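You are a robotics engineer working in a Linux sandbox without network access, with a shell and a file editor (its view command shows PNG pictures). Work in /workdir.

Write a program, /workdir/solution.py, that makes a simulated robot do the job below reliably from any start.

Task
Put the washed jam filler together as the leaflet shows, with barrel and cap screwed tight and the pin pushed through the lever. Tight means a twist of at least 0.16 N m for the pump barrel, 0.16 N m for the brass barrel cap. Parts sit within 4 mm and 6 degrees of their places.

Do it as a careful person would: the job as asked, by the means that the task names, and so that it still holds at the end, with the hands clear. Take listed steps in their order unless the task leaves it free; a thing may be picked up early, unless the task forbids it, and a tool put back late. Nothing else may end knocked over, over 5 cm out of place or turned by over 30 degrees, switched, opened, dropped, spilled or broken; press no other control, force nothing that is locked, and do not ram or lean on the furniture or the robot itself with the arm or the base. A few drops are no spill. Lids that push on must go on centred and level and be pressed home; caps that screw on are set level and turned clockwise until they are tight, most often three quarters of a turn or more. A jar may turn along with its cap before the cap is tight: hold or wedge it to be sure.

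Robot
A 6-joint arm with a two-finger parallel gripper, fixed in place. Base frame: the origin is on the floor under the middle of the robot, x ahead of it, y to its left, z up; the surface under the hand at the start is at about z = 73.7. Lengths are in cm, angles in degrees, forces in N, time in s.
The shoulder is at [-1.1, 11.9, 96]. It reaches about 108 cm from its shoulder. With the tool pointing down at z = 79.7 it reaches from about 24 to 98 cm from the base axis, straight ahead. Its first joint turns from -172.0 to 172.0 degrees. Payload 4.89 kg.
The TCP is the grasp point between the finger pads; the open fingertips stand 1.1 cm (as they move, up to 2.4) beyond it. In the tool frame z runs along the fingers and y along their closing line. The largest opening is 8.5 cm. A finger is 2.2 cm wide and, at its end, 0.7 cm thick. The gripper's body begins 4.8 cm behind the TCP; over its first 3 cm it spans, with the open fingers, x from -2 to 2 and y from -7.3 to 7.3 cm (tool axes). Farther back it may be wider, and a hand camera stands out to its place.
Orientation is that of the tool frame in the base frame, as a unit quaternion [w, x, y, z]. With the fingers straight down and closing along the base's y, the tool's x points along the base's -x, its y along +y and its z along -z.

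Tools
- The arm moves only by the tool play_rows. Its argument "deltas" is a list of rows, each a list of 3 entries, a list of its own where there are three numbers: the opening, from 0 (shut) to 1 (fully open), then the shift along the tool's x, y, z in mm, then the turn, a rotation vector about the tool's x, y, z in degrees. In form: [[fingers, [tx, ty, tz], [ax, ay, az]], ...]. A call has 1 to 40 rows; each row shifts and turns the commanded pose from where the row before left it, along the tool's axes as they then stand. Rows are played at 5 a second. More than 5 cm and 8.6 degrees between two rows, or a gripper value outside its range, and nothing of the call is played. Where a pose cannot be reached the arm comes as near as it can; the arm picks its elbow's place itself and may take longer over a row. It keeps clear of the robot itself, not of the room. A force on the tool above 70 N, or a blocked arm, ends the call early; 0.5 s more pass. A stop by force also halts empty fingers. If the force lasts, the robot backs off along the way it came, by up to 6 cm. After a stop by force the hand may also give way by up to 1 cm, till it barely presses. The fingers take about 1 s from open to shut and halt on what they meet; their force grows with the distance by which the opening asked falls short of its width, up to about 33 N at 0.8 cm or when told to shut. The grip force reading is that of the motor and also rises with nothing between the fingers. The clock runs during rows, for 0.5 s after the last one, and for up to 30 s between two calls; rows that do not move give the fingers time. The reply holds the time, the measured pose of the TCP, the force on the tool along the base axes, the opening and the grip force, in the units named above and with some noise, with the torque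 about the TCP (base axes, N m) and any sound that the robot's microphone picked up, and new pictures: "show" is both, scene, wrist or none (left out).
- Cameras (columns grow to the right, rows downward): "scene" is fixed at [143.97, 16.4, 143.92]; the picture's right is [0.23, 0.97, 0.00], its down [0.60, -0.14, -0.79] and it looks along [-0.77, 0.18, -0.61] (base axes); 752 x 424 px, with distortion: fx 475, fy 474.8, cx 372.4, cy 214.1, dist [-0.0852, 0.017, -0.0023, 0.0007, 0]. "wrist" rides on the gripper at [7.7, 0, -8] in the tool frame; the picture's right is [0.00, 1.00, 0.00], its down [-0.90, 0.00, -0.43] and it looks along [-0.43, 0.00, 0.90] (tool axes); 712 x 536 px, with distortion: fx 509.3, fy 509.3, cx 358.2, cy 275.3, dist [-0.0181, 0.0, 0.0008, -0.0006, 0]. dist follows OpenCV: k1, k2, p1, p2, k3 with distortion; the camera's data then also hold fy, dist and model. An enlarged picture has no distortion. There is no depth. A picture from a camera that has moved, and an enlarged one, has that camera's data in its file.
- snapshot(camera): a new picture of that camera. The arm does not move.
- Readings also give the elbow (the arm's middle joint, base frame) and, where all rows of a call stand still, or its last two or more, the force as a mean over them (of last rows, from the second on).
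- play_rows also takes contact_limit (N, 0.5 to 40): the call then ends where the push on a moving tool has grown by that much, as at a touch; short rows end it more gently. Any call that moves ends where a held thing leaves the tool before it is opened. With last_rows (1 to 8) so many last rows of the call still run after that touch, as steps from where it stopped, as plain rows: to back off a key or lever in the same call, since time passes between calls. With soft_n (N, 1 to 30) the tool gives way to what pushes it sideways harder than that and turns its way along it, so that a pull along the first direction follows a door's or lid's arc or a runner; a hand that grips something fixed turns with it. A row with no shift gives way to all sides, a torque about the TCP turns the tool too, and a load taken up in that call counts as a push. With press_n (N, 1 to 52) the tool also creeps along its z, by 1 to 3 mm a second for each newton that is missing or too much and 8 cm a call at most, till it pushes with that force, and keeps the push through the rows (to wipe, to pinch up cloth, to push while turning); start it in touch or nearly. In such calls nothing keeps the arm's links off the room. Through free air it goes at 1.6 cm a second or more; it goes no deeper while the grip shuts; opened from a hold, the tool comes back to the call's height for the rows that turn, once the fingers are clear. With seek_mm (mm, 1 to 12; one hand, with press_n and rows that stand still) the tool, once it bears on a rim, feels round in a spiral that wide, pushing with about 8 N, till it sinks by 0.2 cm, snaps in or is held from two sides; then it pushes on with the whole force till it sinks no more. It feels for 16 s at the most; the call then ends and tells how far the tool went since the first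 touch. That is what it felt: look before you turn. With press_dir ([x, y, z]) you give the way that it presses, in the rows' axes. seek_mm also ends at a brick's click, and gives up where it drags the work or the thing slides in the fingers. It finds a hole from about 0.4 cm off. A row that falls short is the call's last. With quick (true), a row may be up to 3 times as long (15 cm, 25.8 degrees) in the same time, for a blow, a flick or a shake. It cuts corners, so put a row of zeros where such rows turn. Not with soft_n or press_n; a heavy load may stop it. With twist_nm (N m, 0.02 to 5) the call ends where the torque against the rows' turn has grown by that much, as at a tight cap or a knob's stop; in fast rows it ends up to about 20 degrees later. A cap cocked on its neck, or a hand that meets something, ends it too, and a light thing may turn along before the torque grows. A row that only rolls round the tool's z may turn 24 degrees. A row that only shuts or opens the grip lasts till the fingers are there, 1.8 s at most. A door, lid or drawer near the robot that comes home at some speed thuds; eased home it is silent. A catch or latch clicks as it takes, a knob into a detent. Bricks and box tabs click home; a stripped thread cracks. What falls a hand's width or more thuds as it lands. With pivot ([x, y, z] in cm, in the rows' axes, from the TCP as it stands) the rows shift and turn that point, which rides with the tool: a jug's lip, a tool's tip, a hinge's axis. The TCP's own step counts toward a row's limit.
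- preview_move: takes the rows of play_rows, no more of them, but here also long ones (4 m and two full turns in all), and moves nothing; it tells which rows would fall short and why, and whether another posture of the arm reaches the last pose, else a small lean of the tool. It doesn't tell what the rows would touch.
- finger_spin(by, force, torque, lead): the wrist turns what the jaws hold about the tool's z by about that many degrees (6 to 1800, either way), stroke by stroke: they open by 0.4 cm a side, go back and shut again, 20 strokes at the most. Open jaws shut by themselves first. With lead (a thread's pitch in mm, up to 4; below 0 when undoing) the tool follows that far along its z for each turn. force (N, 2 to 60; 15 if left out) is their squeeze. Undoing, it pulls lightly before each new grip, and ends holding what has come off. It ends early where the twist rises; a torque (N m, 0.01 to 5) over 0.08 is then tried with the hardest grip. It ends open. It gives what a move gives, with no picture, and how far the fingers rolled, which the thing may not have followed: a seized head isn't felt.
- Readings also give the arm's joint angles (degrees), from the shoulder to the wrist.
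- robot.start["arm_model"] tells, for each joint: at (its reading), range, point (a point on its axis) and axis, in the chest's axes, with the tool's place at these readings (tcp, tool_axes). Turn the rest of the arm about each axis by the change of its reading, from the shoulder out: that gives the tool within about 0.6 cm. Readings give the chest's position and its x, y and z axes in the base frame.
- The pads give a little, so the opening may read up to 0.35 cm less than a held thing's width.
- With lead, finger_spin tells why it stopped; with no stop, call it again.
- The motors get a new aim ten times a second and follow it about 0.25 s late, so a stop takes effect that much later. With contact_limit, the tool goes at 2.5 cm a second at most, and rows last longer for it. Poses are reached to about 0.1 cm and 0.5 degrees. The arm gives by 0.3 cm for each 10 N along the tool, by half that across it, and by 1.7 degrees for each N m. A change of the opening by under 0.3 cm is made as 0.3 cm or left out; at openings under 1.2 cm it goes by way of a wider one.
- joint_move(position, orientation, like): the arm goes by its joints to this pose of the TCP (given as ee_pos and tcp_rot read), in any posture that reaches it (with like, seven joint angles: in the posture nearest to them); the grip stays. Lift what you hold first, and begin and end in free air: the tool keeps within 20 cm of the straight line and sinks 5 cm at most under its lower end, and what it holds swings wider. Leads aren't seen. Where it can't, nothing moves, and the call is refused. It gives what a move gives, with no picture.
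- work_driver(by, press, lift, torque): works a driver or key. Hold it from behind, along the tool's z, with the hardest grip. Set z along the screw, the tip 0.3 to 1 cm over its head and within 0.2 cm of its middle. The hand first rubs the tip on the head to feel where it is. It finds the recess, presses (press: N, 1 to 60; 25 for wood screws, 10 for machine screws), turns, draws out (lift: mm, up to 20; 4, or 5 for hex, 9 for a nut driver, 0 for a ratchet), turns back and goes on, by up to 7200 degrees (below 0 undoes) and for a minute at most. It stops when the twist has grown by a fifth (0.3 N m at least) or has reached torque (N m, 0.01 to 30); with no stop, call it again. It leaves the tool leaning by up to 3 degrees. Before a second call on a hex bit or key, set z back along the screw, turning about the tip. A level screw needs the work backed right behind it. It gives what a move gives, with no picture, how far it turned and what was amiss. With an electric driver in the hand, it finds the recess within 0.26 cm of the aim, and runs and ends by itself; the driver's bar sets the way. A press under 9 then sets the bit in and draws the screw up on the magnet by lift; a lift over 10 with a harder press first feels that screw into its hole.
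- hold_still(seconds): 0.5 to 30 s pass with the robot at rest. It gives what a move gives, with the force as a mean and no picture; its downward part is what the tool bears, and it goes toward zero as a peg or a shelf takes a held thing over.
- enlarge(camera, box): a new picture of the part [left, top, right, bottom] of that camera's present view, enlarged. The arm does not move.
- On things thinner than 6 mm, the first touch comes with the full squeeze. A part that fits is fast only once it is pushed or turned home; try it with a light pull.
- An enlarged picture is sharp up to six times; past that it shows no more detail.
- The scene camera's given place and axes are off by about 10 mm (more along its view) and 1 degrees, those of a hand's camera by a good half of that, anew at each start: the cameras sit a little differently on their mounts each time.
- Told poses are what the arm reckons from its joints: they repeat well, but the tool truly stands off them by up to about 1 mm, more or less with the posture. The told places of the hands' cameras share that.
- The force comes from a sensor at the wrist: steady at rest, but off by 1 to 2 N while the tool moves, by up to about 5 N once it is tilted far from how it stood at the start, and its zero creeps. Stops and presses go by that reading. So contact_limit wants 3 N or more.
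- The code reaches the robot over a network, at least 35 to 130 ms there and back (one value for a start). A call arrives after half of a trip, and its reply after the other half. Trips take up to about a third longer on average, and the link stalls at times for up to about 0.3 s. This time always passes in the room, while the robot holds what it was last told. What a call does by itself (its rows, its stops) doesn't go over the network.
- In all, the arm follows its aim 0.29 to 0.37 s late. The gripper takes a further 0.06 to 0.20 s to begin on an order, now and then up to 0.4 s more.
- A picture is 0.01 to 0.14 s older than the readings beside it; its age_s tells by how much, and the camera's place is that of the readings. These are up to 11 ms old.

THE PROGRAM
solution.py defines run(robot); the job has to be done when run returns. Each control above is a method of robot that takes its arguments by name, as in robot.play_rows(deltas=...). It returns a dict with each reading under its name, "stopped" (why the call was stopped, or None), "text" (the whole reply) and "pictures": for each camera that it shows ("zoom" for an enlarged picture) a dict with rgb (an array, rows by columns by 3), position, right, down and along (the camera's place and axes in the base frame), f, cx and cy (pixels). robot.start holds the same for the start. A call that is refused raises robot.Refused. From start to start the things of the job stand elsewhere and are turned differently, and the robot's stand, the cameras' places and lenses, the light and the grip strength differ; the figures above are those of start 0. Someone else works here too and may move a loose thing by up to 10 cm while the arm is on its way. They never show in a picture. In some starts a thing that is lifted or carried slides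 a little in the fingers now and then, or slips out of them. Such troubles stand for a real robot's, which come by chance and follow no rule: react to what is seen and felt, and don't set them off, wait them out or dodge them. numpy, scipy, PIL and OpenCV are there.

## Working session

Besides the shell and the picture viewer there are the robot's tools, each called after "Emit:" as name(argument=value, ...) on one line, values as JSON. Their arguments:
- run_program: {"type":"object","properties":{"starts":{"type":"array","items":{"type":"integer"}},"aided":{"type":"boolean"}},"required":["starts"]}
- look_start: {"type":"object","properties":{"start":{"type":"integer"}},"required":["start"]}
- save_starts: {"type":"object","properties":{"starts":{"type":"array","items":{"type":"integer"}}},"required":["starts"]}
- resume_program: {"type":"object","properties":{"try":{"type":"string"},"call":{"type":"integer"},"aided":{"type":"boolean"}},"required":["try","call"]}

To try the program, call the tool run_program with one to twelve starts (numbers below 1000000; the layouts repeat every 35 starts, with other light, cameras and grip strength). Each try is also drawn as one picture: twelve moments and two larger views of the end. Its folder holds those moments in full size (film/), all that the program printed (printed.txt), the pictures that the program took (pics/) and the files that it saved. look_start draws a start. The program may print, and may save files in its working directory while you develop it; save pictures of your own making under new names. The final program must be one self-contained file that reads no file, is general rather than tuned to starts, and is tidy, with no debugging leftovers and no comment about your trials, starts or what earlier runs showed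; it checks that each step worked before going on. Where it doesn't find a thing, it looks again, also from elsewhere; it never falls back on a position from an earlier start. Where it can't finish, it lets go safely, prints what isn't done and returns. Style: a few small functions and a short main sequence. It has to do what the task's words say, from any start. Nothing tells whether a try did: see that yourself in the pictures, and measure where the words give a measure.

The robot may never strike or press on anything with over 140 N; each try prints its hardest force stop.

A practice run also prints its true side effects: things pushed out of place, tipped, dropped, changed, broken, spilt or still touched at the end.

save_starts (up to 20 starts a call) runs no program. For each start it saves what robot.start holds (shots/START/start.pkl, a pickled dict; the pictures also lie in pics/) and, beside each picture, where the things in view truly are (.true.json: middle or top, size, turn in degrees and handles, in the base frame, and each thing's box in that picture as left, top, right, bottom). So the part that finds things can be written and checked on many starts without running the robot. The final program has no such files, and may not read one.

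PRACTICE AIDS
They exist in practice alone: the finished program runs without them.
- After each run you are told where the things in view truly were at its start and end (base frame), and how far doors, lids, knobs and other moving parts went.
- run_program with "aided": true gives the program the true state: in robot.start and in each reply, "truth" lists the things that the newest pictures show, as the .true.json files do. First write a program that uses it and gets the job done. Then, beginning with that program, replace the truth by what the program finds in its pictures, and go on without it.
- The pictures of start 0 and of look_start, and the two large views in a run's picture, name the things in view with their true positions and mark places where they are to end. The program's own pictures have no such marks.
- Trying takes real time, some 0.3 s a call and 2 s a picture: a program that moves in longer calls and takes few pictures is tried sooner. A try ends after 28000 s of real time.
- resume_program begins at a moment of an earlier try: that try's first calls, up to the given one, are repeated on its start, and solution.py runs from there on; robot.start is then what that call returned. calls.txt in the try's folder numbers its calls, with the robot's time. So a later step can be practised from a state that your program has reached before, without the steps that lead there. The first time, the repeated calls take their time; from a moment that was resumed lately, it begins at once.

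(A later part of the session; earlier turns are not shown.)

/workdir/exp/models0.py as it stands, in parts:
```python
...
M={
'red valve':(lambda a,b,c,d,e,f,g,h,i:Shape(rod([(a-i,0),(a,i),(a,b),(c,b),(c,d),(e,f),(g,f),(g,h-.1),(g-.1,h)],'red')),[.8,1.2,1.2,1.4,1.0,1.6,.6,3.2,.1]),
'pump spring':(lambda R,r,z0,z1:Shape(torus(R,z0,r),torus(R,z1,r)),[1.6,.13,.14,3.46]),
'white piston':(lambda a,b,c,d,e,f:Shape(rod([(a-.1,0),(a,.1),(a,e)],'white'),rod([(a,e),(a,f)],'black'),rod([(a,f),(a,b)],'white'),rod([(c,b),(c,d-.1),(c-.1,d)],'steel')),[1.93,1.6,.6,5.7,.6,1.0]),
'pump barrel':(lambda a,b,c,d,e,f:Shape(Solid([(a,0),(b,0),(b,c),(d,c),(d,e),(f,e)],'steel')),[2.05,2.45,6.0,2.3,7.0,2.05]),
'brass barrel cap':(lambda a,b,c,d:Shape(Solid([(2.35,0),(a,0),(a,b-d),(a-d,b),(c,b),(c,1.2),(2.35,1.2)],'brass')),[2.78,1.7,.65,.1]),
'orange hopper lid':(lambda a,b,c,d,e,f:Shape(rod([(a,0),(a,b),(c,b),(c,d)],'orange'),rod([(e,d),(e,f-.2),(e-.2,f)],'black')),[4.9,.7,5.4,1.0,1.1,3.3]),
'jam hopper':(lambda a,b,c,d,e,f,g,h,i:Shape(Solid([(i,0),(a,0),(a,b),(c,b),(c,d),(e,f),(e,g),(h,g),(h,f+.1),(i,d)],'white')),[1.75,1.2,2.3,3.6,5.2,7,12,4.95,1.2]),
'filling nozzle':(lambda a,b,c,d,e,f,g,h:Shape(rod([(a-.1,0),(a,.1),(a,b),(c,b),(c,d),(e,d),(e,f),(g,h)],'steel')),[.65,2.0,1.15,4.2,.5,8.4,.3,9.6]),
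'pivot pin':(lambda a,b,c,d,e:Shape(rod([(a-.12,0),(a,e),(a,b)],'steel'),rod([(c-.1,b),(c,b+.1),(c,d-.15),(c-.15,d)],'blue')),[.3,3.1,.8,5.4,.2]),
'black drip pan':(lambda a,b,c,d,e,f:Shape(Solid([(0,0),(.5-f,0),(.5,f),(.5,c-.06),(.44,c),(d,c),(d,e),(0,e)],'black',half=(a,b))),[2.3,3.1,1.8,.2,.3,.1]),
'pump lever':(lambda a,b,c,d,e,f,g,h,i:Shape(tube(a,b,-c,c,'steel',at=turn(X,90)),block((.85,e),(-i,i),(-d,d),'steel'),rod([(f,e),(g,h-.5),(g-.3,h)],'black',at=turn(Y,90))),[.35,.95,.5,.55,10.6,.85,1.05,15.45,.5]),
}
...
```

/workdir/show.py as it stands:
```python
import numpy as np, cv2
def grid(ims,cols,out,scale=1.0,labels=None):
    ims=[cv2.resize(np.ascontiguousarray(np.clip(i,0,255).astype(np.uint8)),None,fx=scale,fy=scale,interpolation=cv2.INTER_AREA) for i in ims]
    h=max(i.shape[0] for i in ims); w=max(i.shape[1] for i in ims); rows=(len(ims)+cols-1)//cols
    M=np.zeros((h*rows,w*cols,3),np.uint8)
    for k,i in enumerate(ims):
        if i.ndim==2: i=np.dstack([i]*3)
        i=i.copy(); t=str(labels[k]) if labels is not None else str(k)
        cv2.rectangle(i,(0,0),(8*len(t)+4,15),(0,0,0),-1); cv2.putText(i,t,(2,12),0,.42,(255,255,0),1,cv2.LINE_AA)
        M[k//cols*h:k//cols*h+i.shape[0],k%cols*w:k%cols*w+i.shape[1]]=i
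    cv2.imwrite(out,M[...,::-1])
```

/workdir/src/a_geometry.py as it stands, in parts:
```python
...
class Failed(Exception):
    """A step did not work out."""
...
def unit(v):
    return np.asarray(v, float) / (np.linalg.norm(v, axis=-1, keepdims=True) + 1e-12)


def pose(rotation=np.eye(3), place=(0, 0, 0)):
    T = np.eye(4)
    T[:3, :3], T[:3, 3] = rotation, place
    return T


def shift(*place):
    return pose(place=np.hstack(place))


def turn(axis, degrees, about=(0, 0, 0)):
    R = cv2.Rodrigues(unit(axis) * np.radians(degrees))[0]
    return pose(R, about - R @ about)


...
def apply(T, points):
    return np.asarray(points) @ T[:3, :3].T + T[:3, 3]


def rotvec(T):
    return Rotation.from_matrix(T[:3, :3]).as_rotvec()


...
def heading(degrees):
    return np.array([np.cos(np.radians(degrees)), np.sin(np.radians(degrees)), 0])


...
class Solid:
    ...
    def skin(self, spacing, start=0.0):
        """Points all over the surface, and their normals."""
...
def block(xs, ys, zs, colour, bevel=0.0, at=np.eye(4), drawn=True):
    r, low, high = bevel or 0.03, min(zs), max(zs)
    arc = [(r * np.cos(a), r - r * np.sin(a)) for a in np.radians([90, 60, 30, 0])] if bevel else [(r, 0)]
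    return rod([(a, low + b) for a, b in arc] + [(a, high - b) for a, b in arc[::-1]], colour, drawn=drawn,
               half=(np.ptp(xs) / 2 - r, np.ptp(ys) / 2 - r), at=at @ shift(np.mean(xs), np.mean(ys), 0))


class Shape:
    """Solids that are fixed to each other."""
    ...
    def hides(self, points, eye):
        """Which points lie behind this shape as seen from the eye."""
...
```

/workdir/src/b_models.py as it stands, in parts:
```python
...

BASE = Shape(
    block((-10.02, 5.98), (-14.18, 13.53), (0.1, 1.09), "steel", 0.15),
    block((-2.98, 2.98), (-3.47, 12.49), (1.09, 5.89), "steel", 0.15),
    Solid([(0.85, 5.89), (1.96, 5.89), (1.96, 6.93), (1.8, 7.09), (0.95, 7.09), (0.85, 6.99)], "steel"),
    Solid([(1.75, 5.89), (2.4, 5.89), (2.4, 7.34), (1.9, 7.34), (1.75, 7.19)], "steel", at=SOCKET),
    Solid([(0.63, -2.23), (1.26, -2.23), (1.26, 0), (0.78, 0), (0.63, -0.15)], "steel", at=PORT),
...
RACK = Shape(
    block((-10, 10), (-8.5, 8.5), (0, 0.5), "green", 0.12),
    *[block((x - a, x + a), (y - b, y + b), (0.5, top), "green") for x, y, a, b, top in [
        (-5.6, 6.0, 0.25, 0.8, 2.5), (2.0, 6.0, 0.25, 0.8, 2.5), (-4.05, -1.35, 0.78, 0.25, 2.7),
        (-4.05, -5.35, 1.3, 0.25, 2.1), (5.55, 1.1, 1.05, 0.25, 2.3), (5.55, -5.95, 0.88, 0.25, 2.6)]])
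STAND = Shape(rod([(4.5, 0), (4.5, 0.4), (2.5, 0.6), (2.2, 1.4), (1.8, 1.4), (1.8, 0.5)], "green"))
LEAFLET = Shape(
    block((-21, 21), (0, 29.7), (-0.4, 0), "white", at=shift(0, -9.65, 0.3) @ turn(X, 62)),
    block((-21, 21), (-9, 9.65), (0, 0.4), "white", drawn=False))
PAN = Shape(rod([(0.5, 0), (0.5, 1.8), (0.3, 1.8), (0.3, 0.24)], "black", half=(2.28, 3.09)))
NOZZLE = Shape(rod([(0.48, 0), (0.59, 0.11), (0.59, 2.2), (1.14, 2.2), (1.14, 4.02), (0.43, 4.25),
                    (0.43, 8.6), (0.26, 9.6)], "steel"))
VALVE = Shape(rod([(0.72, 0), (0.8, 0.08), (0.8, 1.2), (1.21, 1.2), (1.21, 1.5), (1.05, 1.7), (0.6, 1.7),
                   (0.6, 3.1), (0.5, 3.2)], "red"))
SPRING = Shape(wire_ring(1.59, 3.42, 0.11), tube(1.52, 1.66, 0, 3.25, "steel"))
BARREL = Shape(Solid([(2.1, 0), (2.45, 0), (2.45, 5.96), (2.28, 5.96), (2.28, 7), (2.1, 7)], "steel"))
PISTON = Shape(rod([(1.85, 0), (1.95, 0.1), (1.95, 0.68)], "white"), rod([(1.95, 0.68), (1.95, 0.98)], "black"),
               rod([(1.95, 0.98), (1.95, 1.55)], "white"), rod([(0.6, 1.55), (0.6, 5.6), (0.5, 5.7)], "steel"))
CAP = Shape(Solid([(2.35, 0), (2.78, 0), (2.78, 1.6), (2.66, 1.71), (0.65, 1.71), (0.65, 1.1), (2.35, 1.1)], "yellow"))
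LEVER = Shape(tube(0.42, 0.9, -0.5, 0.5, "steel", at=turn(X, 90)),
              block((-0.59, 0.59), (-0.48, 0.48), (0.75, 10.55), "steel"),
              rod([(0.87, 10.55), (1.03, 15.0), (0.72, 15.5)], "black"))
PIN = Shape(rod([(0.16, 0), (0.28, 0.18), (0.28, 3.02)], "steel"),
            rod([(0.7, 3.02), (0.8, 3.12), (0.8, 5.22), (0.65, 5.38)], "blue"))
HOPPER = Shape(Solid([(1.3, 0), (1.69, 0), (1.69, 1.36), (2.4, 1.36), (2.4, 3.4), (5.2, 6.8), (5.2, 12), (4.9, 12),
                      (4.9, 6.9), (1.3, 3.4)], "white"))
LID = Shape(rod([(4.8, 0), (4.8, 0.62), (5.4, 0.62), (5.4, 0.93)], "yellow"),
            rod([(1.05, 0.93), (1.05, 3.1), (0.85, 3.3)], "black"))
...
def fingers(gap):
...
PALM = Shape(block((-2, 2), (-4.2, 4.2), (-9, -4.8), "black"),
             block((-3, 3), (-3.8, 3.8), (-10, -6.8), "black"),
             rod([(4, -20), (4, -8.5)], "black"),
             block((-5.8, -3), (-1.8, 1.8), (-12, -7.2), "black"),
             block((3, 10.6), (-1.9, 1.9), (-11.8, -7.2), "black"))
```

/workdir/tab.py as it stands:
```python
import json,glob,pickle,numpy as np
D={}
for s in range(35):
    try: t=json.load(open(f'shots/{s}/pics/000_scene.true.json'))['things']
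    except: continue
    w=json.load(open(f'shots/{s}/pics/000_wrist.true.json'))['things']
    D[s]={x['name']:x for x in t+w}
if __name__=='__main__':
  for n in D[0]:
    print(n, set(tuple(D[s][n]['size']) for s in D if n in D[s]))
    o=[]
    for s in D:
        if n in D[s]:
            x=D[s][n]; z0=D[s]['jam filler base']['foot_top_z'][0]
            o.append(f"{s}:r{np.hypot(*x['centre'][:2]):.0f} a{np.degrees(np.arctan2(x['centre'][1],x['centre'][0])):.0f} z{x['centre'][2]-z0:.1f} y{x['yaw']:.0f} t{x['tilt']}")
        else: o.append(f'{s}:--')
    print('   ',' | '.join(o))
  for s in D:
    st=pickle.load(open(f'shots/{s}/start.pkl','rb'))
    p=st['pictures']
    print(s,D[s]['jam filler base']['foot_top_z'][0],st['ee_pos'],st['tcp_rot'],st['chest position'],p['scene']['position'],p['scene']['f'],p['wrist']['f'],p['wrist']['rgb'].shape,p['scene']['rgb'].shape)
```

View /workdir/v/a.png

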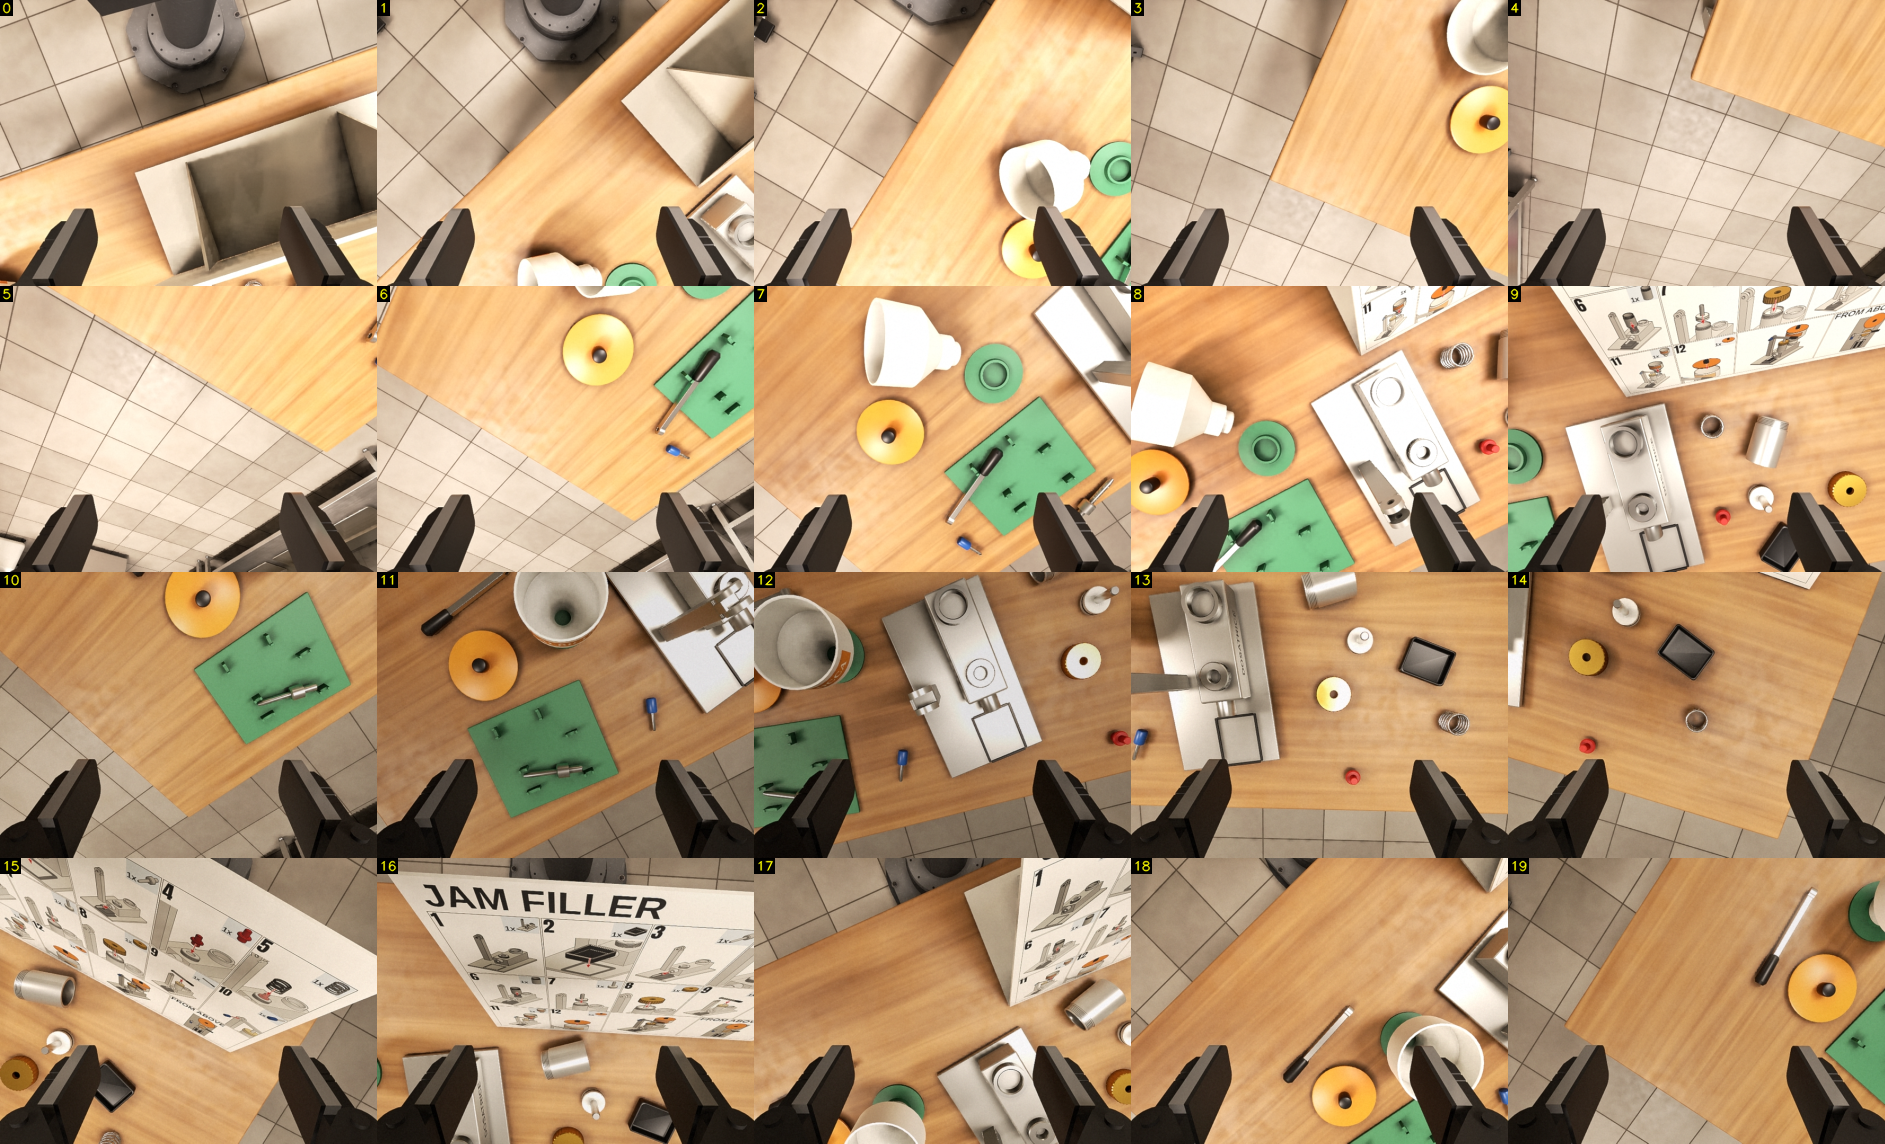

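```bash
cd /workdir; python3 - <<'E'
import pickle,numpy as np
from scipy.spatial.transform import Rotation as R
P=[];Q=[]
for s in range(20):
    st=pickle.load(open(f'shots/{s}/start.pkl','rb')); p=st['pictures']['wrist']; m=st['arm_model']; A=np.array(m['tool_axes']).T
    P.append(A.T@(p['position']-st['ee_pos'])); Q.append(A.T@np.c_[p['right'],p['down'],p['along']])
print(np.mean(P,0),np.std(P,0)); print(np.mean(Q,0).round(4),np.std(Q,0).max(), np.degrees(np.arcsin(np.mean(Q,0)[0,2])))
E
cat > src/c_vision.py <<'E'


# ---------------------------------------------------------------- pictures

MOUNT = shift(7.66, 0, -7.95) @ turn(Y, -25.42) @ turn(Z, 90)
COLOURS = ["steel", "white", "black", "red", "blue", "yellow", "green", "ground"]


class Body:
    """A shape at a pose, in the room or in the tool's frame, and how sure that pose is."""

    def __init__(self, shape, T, doubt=(1, 1, 1, 5, 5, 5), on_tool=False):
        self.shape, self.on_tool = shape, on_tool
        self.expect(T, doubt)

    def expect(self, T, doubt):
        self.T, self.prior, self.doubt = T, T, np.r_[doubt[:3], np.radians(doubt[3:])]

    @property
    def middle(self):
        return apply(self.T, self.shape.middle)


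def ramp(values, zero, one):
    return np.clip((values - zero) / (one - zero), 0, 1)


class View:
    """A picture. Its camera is a Body: the true place of the lens against the told one."""

    def __init__(self, picture, camera, gap=None, tool=None):
        axes = Rotation.from_matrix(np.c_[picture["right"], picture["down"], picture["along"]])
        self.told, self.camera = pose(axes.as_matrix(), picture["position"]), camera
        self.tool = self.told @ inv(MOUNT) if tool is None else tool
        self.f, self.centre, self.rgb = picture["f"], np.array([picture["cx"], picture["cy"]]), picture["rgb"]
        self.size = np.array(self.rgb.shape[1::-1])
        self.hand = [] if gap is None else [Body(fingers(round(gap, 1)), np.eye(4), on_tool=True)]
        if tool is not None:
            self.hand.append(Body(PALM, np.eye(4), on_tool=True))
        if "dist" in picture:
            lens = np.array([[self.f, 0, picture["cx"]], [0, self.f, picture["cy"]], [0, 0, 1]])
            self.rgb = cv2.undistort(self.rgb, lens, np.array(picture["dist"]))

    def to_lens(self, body=None):
        room = inv(self.told @ self.camera.T)
        return room if body is None else room @ self.tool @ body.T if body.on_tool else room @ body.T

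    def pixels(self, points):
        return points[..., :2] / np.maximum(points[..., 2:], 0.5) * self.f + self.centre

    def shows(self, point, border=0):
        pixel = self.pixels(apply(self.to_lens(), point))
        return np.all((pixel > border) & (pixel < self.size - border), axis=-1)

    @functools.cached_property
    def slopes(self):
        lab = cv2.GaussianBlur(cv2.cvtColor(self.rgb.astype(np.float32) / 255, cv2.COLOR_RGB2Lab), (0, 0), 1.0)
        return cv2.Sobel(lab, -1, 1, 0, scale=1 / 8), cv2.Sobel(lab, -1, 0, 1, scale=1 / 8)

    @functools.cached_property
    def colours(self):
        """How much each pixel looks like each of COLOURS (0 to 255), judged against the wood."""
        rgb = cv2.GaussianBlur(self.rgb.astype(np.float32), (0, 0), 0.8)
        warm, gold = np.moveaxis(-np.diff(np.log(rgb + 8), axis=2), 2, 0)
        wood = (warm > 0.1) & (warm < 0.6) & (gold > 0.3) & (gold < 0.9) & (rgb[..., 0] > 90)
        enough = wood.mean() > 0.05
        tint = (warm + gold) / (np.median((warm + gold)[wood]) if enough else 0.8)
        light = rgb.max(2) / (np.median(rgb[wood, 0]) if enough else 190)
        blue = ramp(gold, -0.08, -0.3) * ramp(warm, 0, -0.2)
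        green = ramp(warm, -0.08, -0.25) * ramp(gold, 0, 0.15)
        red = ramp(warm - gold, 0.25, 0.55)
        yellow = ramp(gold - 0.6 * warm, 0.38, 0.58) * (1 - green)
        black = ramp(light, 0.55, 0.3) * (1 - green) * (1 - blue) * ramp(tint, 1.2, 0.8)
        steel = ramp(tint, 0.85, 0.5) * (1 - green) * (1 - blue) * ramp(light, 0.15, 0.35)
        white = ramp(tint, 0.75, 0.45) * (1 - green) * (1 - blue) * ramp(light, 0.5, 0.85)
        ground = np.maximum(green, ramp(tint, 0.5, 0.8) * (1 - yellow) * (1 - red) * (1 - black))
        return (np.dstack([steel, white, black, red, blue, yellow, green, ground]) * 255).astype(np.uint8)

    @functools.cached_property
    def lines(self):
        """How strong an edge each pixel has in each of eight directions (0 to 255)."""
        gx, gy = self.slopes
        doubled = np.sum(gy * gy - gx * gx, 2) - 2j * np.sum(gx * gy, 2)
        size = np.sqrt(np.abs(doubled))
        strength = size ** 2 / (size ** 2 + 4) * 255
        return np.dstack([ramp((doubled * np.exp(-0.25j * np.pi * k)).real / (size ** 2 + 1e-6), 0.5, 0.9) * strength
                          for k in range(8)]).astype(np.uint8)

    def uncovered(self, bodies):
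        """A mask of the pixels that show neither the fingers nor one of these bodies."""
        mask = np.ones(self.size[::-1], np.uint8)
        for body in self.hand + list(bodies):
            for solid in body.shape.solids:
                outline = self.pixels(apply(self.to_lens(body), solid.skin(1.0)[0]))
                cv2.fillConvexPoly(mask, cv2.convexHull(outline.astype(np.int32)), 0)
        return cv2.erode(mask, np.ones((7, 7)), borderValue=0)


# ---------------------------------------------------------------- fitting shapes to edges

class Sighting:
    """A body's visible edge points in a view, each with the picture's edges across from it."""

    def __init__(self, body, view, reach, others=()):
        self.body, self.view = body, view
        lens = view.to_lens(body)
        points, tangents = body.shape.edges(inv(lens)[:3, 3], np.clip(round(body.shape.radius / 25, 2), 0.12, 0.4))
        seen = apply(lens, points)
        keep = np.all((view.pixels(seen) > 4) & (view.pixels(seen) < view.size - 5), axis=1) & (seen[:, 2] > 2)
        for other in [*view.hand, *others]:
            if other.shape is not body.shape:
                back = inv(view.to_lens(other))
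                keep[keep] = ~other.shape.hides(apply(back, seen[keep]), back[:3, 3])
        self.points, pixels = points[keep], view.pixels(seen[keep])
        self.normals = unit(view.pixels(apply(lens, (points + 0.01 * tangents)[keep])) - pixels)[:, ::-1] * [1, -1]
        self.scale = view.f / np.median(seen[keep, 2]) if keep.any() else 1
        self.owner, self.place, self.strength = np.zeros((3, 0), int)
        if keep.any():
            self._scan(pixels, int(reach * self.scale + 4))

    def _scan(self, pixels, width):
        grid = (pixels[:, None] + self.normals[:, None] * np.arange(-width, width + 1)[:, None]).astype(np.float32)
        gx, gy = (cv2.remap(slope, grid, None, cv2.INTER_LINEAR) for slope in self.view.slopes)
        across = np.linalg.norm(gx * self.normals[:, :1, None] + gy * self.normals[:, 1:, None], axis=2)
        before, peak, after = across[:, :-2], across[:, 1:-1], across[:, 2:]
        at = np.nonzero((peak > before) & (peak >= after) & (peak > 0.3))
        fraction = 0.5 * (before - after)[at] / (before - 2 * peak + after)[at]
        squareness = peak[at] ** 2 / np.sum(gx ** 2 + gy ** 2, 2)[:, 1:-1][at]
        self.owner = at[0]
        self.place = np.sum(pixels * self.normals, 1)[at[0]] + at[1] + 1 - width + fraction
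        self.strength = peak[at] / (peak[at] + 2) * squareness ** 6

    def match(self, tolerance):
        """The points in the lens's frame, their miss in pixels, and how well an edge backs each."""
        seen = apply(self.view.to_lens(self.body), self.points)
        miss = self.place - np.sum(self.view.pixels(seen) * self.normals, 1)[self.owner]
        weight = self.strength * np.exp(-0.5 * (miss / np.hypot(tolerance * self.scale, 0.8)) ** 2)
        total = np.bincount(self.owner, weight, len(seen))
        return seen, np.bincount(self.owner, weight * miss, len(seen)) / (total + 1e-9), total / (total + 0.25)


def adjust(sightings, free, tolerance):
    """One least-squares step of the free bodies and cameras toward the edges."""
    rows, misses = [], []
    for k, body in enumerate(free):
        rows.append(np.zeros((6, len(free), 6)))
        rows[-1][:, k] = np.kron(np.eye(2), body.T[:3, :3]) / body.doubt[:, None]
        misses.append(np.r_[(body.prior - body.T)[:3, 3], rotvec(body.prior @ inv(body.T))] / body.doubt)
    for s in sightings:
        seen, miss, backing = s.match(tolerance)
        weight = np.sqrt(backing / max(1, len(seen) / 150)) / np.hypot(0.03 * s.scale, 1)
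        pull = np.c_[s.normals, -np.sum(s.normals * seen[:, :2], 1) / seen[:, 2]] * (weight * s.view.f / seen[:, 2])[:, None]
        rows.append(np.zeros((len(seen), len(free), 6)))
        misses.append(miss * weight)
        if s.body in free:
            own = pull @ s.view.to_lens(s.body)[:3, :3]
            rows[-1][:, free.index(s.body)] = np.c_[own, np.cross(s.points, own)]
        if s.view.camera in free:
            rows[-1][:, free.index(s.view.camera)] = -np.c_[pull, np.cross(seen, pull)]
    J = np.vstack(rows).reshape(-1, 6 * len(free))
    for body, step in zip(free, np.linalg.solve(J.T @ J, J.T @ np.concatenate(misses)).reshape(-1, 6)):
        body.T = body.T @ pose(cv2.Rodrigues(step[3:])[0], step[:3])


def sight(bodies, views, reach, others):
    return [Sighting(body, view, reach, others) for body in bodies for view in views
            if body.on_tool or view.shows(apply(body.T, body.shape.points(2.0))).any()]


def support(sightings):
    """The share of the edge points that the pictures bear out."""
    backing = np.concatenate([np.zeros(8)] + [s.match(0.03)[2] for s in sightings])
    return float(np.mean(ramp(backing, 0.2, 0.55)))


def fit(bodies, views, reaches=(0.5, 0.2, 0.08), others=(), free=None):
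    """Moves the bodies onto their edges, looking ever less far. Returns the support."""
    for reach in reaches:
        sightings = sight(bodies, views, reach, others)
        for share in (0.5, 0.5, 0.35, 0.25, 0.18, 0.18):
            adjust(sightings, bodies if free is None else free, reach * share)
    return support(sightings)


def colour_match(body, views, others=()):
    """How far the body's visible surface has its colours in the pictures."""
    spacing, found = round(body.shape.radius / 7, 2), [np.zeros(1)]
    for view, solid in itertools.product(views, [s for s in body.shape.solids if s.drawn]):
        lens, (points, normals) = view.to_lens(body), solid.skin(spacing, 0.5)
        seen = apply(lens, points[np.sum(unit(inv(lens)[:3, 3] - points) * normals, 1) > 0.4])
        seen = seen[np.all((view.pixels(seen) > 0) & (view.pixels(seen) < view.size - 1), axis=1)]
        for other in {body, *view.hand, *others} if len(seen) else ():
            back = inv(view.to_lens(other))
            seen = seen[~other.shape.hides(apply(back, seen), back[:3, 3])]
        u, v = np.round(view.pixels(seen)).astype(int).T
        found.append(view.colours[v, u, COLOURS.index(solid.colour)] / 255)
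    return float(np.mean(np.concatenate(found)))


# ---------------------------------------------------------------- searching for a shape

class Template:
    """A resting shape seen from above: coloured spots, spots of ground round it, and edges."""

    def __init__(self, shape, rest):
        eye, spots = apply(inv(rest), [0.1, 0.2, 300]), []
        for solid in (s for s in shape.solids if s.drawn):
            points, normals = solid.skin(round(min(shape.radius / 14, 0.6), 2), 0.1)
            points = points[(normals @ rest[2, :3] > 0.5)]
            points = points[~shape.hides(points, eye)]
            spots.append(np.c_[apply(rest, points), np.full(len(points), COLOURS.index(solid.colour))])
        outline = cv2.convexHull(apply(rest, shape.points(0.5))[:, :2].astype(np.float32))[:, 0]
        ways = np.array([heading(a)[:2] for a in range(15, 360, 30)])
        reach = np.max(outline @ ways.T, axis=0) + 0.5 + shape.radius / 8
        halo = ways * np.min(reach / np.maximum(ways @ ways.T, 1e-3), axis=1)[:, None]
        self.spots = np.vstack([self.thin(np.vstack(spots), 26),
                                np.c_[halo, np.zeros(12), np.full(12, COLOURS.index("ground"))]])
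        points, tangents = shape.edges(eye, round(shape.radius / 20, 2))
        edges = np.c_[apply(rest, points), apply(rest, points + 0.1 * tangents)]
        self.edges = self.thin(edges[np.abs(tangents @ rest[2, :3]) < 0.95], 70)

    @staticmethod
    def thin(rows, count):
        """So many rows whose points lie far from each other."""
        chosen, gaps = [], np.full(len(rows), np.inf)
        for _ in range(count):
            chosen.append(rows[np.argmax(gaps)])
            gaps = np.minimum(gaps, np.linalg.norm(rows[:, :2] - chosen[-1][:2], axis=1))
        return np.array(chosen)

    def score(self, guesses, views, masks, tolerance=None):
        """Scores rows of (x, y, z, yaw) by colour and, given a tolerance, by edges."""
        sums, counts = np.zeros((2, 2, len(guesses)))
        for view, mask in zip(views, masks):
            inside = np.flatnonzero(view.shows(guesses[:, :3], -60))
            u, v = self._project(self.spots[:, :3], guesses[inside], view).astype(int)
            sums[0, inside] += np.mean(view.colours[v, u, self.spots[:, 3].astype(int)] * mask[v, u], 1)
            counts[0, inside] += np.mean(mask[v, u], 1)
            if tolerance and len(inside):
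                start, end = (self._project(p, guesses[inside], view) for p in np.hsplit(self.edges, 2))
                way = np.round(np.arctan2(*(end - start)[::-1]) * 8 / np.pi).astype(int) % 8
                width = int(tolerance * view.f / np.linalg.norm(guesses[inside[0], :3] - view.told[:3, 3])) | 1
                u, v = start.astype(int)
                sums[1, inside] += np.mean(cv2.dilate(view.lines, np.ones((width, width)))[v, u, way] * mask[v, u], 1)
                counts[1, inside] += np.mean(mask[v, u], 1)
        return np.sum(sums / 255 / (counts + 0.15), axis=0)

    @staticmethod
    def _project(points, guesses, view):
        lens, (x, y, z) = view.to_lens(), points.T
        terms = np.c_[np.cos(guesses[:, 3]), np.sin(guesses[:, 3]), np.ones(len(guesses))].astype(np.float32)
        places = apply(lens, guesses[:, :3]).astype(np.float32)
        u, v, depth = (terms @ np.array([a * x + b * y, b * x - a * y, c * z], np.float32) + places[:, k:k + 1]
                       for k, (a, b, c) in enumerate(lens[:3, :3]))
        scale = np.float32(view.f) / np.maximum(depth, 1)
        return np.array([np.clip(w * scale + float(c + 0.5), 0, int(n - 1)) for w, c, n in zip((u, v), view.centre, view.size)])


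def best_spread(guesses, scores, cell, each, count):
    """The best guesses, at most so many in each square cell."""
    order = np.argsort(-scores)[:60 * count]
    key = np.floor(guesses[order, :2] / cell) @ [1, 1000]
    grouped = np.argsort(key, kind="stable")
    rank = np.arange(len(key)) - np.searchsorted(key[grouped], key[grouped])
    return guesses[order[np.sort(grouped[rank < each])[:count]]]


def search(shape, rest, views, masks, ground, lifts=(0,), round_=False, count=2):
    """Likely poses of a resting shape, from coarse to fine. ground(step) gives the places to try."""
    template, step = Template(shape, rest), max(0.5, shape.radius / 8)
    yaw_step = 0 if round_ else 2 * np.pi / np.clip(round(6 * shape.radius / step), 16, 36)
    places = ground(step)
    yaws = np.arange(0, 6.28, yaw_step or 7)
    guesses = np.c_[np.repeat(places + np.median(lifts) * Z, len(yaws), 0), np.tile(yaws, len(places))]
    scores = np.concatenate([template.score(chunk, views, masks) for chunk in np.array_split(guesses, 1 + len(guesses) // 8000)])
    guesses = best_spread(guesses, scores, 6 * step, 25, 300)
    guesses = np.vstack([guesses + [0, 0, lift - np.median(lifts), 0] for lift in lifts])
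    while step > 0.2:
        step, yaw_step = step / 2, yaw_step / 2
        around = np.array(list(itertools.product((-step, step), (-step, step), [0], {-yaw_step, yaw_step}))) / 2
        guesses = (guesses[:, None] + around).reshape(-1, 4)
        guesses = best_spread(guesses, template.score(guesses, views, masks, step), 3, 40, 200)
    found = []
    while len(guesses) and len(found) < count:
        found.append(shift(guesses[0, :3]) @ turn(Z, np.degrees(guesses[0, 3])) @ rest)
        gaps = guesses - guesses[0]
        guesses = guesses[(np.hypot(gaps[:, 0], gaps[:, 1]) > 1.2) | (np.cos(gaps[:, 3]) < 0.8)]
    return found


def resting(shape, T):
    """This attitude of the shape, set down on z = 0 with its middle over the origin."""
    return shift(-apply(T, shape.middle)[:2], -apply(T, shape.points(0.3))[:, 2].min()) @ T


def find_table(view, height):
    """The table top's pose, where the most wood shows in the scene picture."""
    x, y = np.meshgrid(*[np.arange(-160.0, 161)] * 2)
    pixels = view.pixels(apply(view.to_lens(), np.dstack([x, y, 0 * x + height]))).astype(np.float32)
    wood = cv2.remap(view.colours[..., -1] / np.float32(255) - 0.15, pixels, None, cv2.INTER_LINEAR)
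    found = []
    for yaw in range(0, 180, 2):
        turned = cv2.warpAffine(wood, cv2.getRotationMatrix2D((160, 160), yaw, 1), x.shape)
        _, share, _, place = cv2.minMaxLoc(cv2.blur(turned, tuple(2 * TABLE_HALF), borderType=cv2.BORDER_CONSTANT))
        found.append((share, yaw, place))
    share, yaw, place = max(found)
    if share < 0.15:
        raise Failed("the table is not in the scene picture")
    return turn(Z, yaw) @ shift(place[0] - 160, place[1] - 160, height)
E
python3 - <<'E'
s=open('/workdir/src/b_models.py').read()
s=s.replace("BASE = Shape(","TABLE_HALF = np.array([60, 31])\nTABLE = Shape(block((-60, 60), (-31, 31), (-3, 0), \"ground\"))\nBASE = Shape(",1)
open('/workdir/src/b_models.py','w').write(s)
E
cat > exp/dev.py <<'E'
import glob as _g
exec(compile(''.join(open(f).read() for f in sorted(_g.glob('/workdir/src/[a-z]_*.py'))),'/workdir/built.py','exec'))
open('/workdir/built.py','w').write(''.join(open(f).read() for f in sorted(_g.glob('/workdir/src/[a-z]_*.py'))))
import pickle, json, glob, sys, time
sys.path.insert(0,'/workdir')
from show import grid
from tab import D
np.set_printoptions(precision=2,suppress=True,linewidth=170)
def load(f):
    p=json.load(open(f.replace('.png','.json'))); p['rgb']=cv2.imread(f)[...,::-1].copy(); return p
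def draw(v,bodies,up=1,others=()):
    im=cv2.resize(v.rgb,None,fx=up,fy=up,interpolation=cv2.INTER_CUBIC)
    for s in sight(bodies,[v],.1,others):
        Q,m,b=s.match(.03)
        for u,bb in zip(v.px(Q) if 0 else v.pixels(Q),b): cv2.circle(im,tuple(np.round(((u+.5)*up-.5)*16).astype(int)),14,(0,255,255) if bb>.35 else (255,0,255),-1,cv2.LINE_AA,4)
    return im
TN=dict(pan='black drip pan',nozzle='filling nozzle',valve='red valve',spring='pump spring',barrel='pump barrel',piston='white piston',cap='brass barrel cap',lever='pump lever',pin='pivot pin',hopper='jam hopper',lid='orange hopper lid',base='jam filler base',leaflet='jam filler leaflet',rack='green drying rack',stand='green hopper stand')
E
cat > exp/d1.py <<'E'
exec(open('exp/dev.py').read())
if len(sys.argv)<2:
  for s in range(20):
    v=View(load(f'shots/{s}/pics/000_scene.png'),Body(None,np.eye(4))); T=find_table(v,73.7); b=D[s]['jam filler base']
    T=T if apply(inv(T),D[s]['red valve']['centre'])[0]>0 else T@turn(Z,180)
    print(s,apply(inv(T),b['centre']),np.min([apply(inv(T),t['centre'])[:2] for n,t in D[s].items() if 'leaf' not in n],0),np.max([apply(inv(T),t['centre'])[:2] for n,t in D[s].items() if 'leaf' not in n],0))
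for s in map(int,sys.argv[1:]):
    t0=time.time(); pics=pickle.load(open(f'runs/007_start{s}/survey.pkl','rb'))[2]
    cam=Body(None,np.eye(4),[.6]*3+[.3]*3); views=[View(p,cam,8.5) for p in pics[:-1]]
    table=Body(TABLE,find_table(View(pics[-1],Body(None,np.eye(4))),73.7),(3,3,.5,.01,.01,3))
    mean=View(dict(pics[0],rgb=np.mean([p['rgb'] for p in pics[:-1]],0).astype(np.uint8)),cam); hand=Body(fingers(8.5),np.eye(4),on_tool=True); res=[]
    for x,y in itertools.product((-.5,0,.5),(-.7,0,.7)):
        cam.T=shift(x,y,0); res.append((fit([hand],[mean],(.8,.4,.15,.06),free=[cam]),cam.T))
    q,cam.T=max(res,key=lambda r:r[0]); print(s,'cam',round(q,2),cam.T[:3,3],np.degrees(rotvec(cam.T)),[round(r[0],2) for r in res])
    print('table',fit([table],views,(6,3,1)),table.T[:3,3],table.prior[:3,3]); table.T[2,3]=73.7
    def ground(step):
        x,y=np.meshgrid(np.arange(-60,60,step),np.arange(-31,31,step)); return apply(table.T,np.c_[x.ravel(),y.ravel(),0*x.ravel()])
    I=np.eye(4); LY=turn(Y,90); found={}
    for n,sh,rests in [('base',BASE,[(I,0,(-.6,.6))]),('leaflet',LEAFLET,[(I,0,(0,))]),('rack',RACK,[(I,0,(0,))]),('hopper',HOPPER,[(I,1,(0,.5)),(turn(Y,63),0,(0,))]),('stand',STAND,[(I,1,(0,))]),('lid',LID,[(I,1,(0,))]),('cap',CAP,[(I,1,(0,))]),('pan',PAN,[(I,0,(0,))]),('valve',VALVE,[(I,1,(0,))]),('lever',LEVER,[(LY,0,(0,.6,1.5))]),('pin',PIN,[(LY,0,(0,.6,1.5))]),('piston',PISTON,[(I,1,(0,))]),('barrel',BARREL,[(LY,0,(0,))]),('nozzle',NOZZLE,[(LY,0,(0,.6,1.5))]),('spring',SPRING,[(I,1,(0,))])]:
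        t=time.time(); masks=[v.uncovered([b for k,b in found.items() if k not in('rack','stand')]) for v in views]; c=[]
        for R,rd,lifts in rests: c+=search(sh,resting(sh,R),views,masks,ground,lifts,rd,3)
        t1=time.time(); r=[]
        for T in c:
            b=Body(sh,T,(.5,.5,.5,.1,.1,5) if n not in('lever','pin','nozzle') else (.5,.5,.5,5,5,5)); e=fit([b],views,(.5,.2),found.values()); r.append((e,colour_match(b,views,found.values()),b))
        b=found[n]=max(r,key=lambda x:x[0]+x[1]/2)[2]
        if n=='base': table.T[2,3]=b.T[2,3]
        print(f'  {n:8s} {t1-t:.1f}s {time.time()-t1:.1f}s',' '.join(f'{e:.2f}/{c:.2f}' for e,c,_ in r),b.middle-D[s][TN[n]]['centre'] if TN[n] in D[s] else '')
    print(time.time()-t0)
    grid([draw(v,list(found.values())+[table],1,found.values()) for v in views[1:4]+views[5:8]],3,f'v/d{s}.png',.9)
E
python3 exp/d1.py; python3 exp/d1.py 15 7
```

```text
[ 7.66860265 -0.00977835 -7.9438148 ] [0.01454242 0.01565972 0.01864909]
[[-3.000e-04 -9.028e-01 -4.301e-01]
 [ 1.000e+00 -3.000e-04  0.000e+00]
 [-1.000e-04 -4.301e-01  9.028e-01]] 0.0008021365695208951 -25.47154622476398
0 [  0.75 -10.28   9.2 ] [-39.5  -23.46] [44.72 14.36]
1 [ 4.64 -8.1  10.1 ] [-36.53 -25.34] [45.13  3.15]
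2 [ -4.5  -14.38   9.9 ] [-45.8  -24.63] [30.75 14.49]
3 [ 1.85 -9.63  9.6 ] [-38.77 -27.62] [35.68 10.73]
4 [-4.55 10.15  8.5 ] [-42.56 -16.02] [34.56 21.31]
5 [-4.95 -9.27  9.1 ] [-47.24 -27.85] [33.27  6.01]
6 [ -0.96 -12.03   9.6 ] [-35.84 -28.92] [37.97 13.56]
7 [ -1.07 -12.32   9.2 ] [-40.02 -23.94] [35.77 15.22]
8 [  1.15 -12.68   9.7 ] [-43.27 -28.19] [37.19 11.96]
9 [-0.5 -8.7  9.6] [-35.7 -17.4] [39.9  7.9]
10 [ -0.04 -15.59   8.5 ] [-47.4  -25.68] [33.73 14.92]
11 [ 3.3 -9.2  9.3] [-34.7 -26.9] [42.4 19. ]
12 [ 7.31 -8.47  9.5 ] [-37.59 -30.52] [36.22 12.79]
13 [ -0.44 -11.24   9.3 ] [-39.7  -29.37] [41.8  15.45]
14 [  1.32 -15.55   9.5 ] [-38.04 -25.39] [41.45 13.91]
15 [ 4.01 -7.56  9.1 ] [-29.27 -21.85] [41.5  10.13]
16 [ 4.79 11.55 10.2 ] [-18.54  -2.29] [43.42 32.48]
17 [-3.52 -6.42 10.2 ] [-44.18 -28.93] [36.57 14.47]
18 [  2.71 -11.66   8.7 ] [-34.3  -23.19] [38.08 14.04]
19 [-2.67 -6.51  9.3 ] [-47.49 -20.83] [35.82 13.65]
15 cam 0.78 [ 0.02  0.4  -1.06] [-0.01 -0.07 -0.14] [0.54, 0.78, 0.78, 0.78, 0.78, 0.78, 0.78, 0.78, 0.78]
table 0.1652223766214457 [54.68 25.95 73.85] [55.48 25.67 73.7 ]Traceback (most recent call last):
  File "/workdir/exp/d1.py", line 24, in <module>
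    b=Body(sh,T,(.5,.5,.5,.1,.1,5) if n not in('lever','pin','nozzle') else (.5,.5,.5,5,5,5)); e=fit([b],views,(.5,.2),found.values()); r.append((e,colour_match(b,views,found.values()),b))
                                                                                                                                                    ~~~~~~~~~~~~^^^^^^^^^^^^^^^^^^^^^^^^
  File "/workdir/built.py", line 511, in colour_match
    lens, (points, normals) = view.to_lens(body), solid.skin(spacing, 0.5)
                                                  ~~~~~~~~~~^^^^^^^^^^^^^^
  File "/workdir/built.py", line 148, in skin
    return apply(self.at, np.vstack(points)), np.vstack(normals) @ self.at[:3, :3].T
                          ~~~~~~~~~^^^^^^^^
    return _nx.concatenate(arrs, 0, dtype=dtype, casting=casting)
           ~~~~~~~~~~~~~~~^^^^^^^^^^^^^^^^^^^^^^^^^^^^^^^^^^^^^^^
ValueError: need at least one array to concatenate
```

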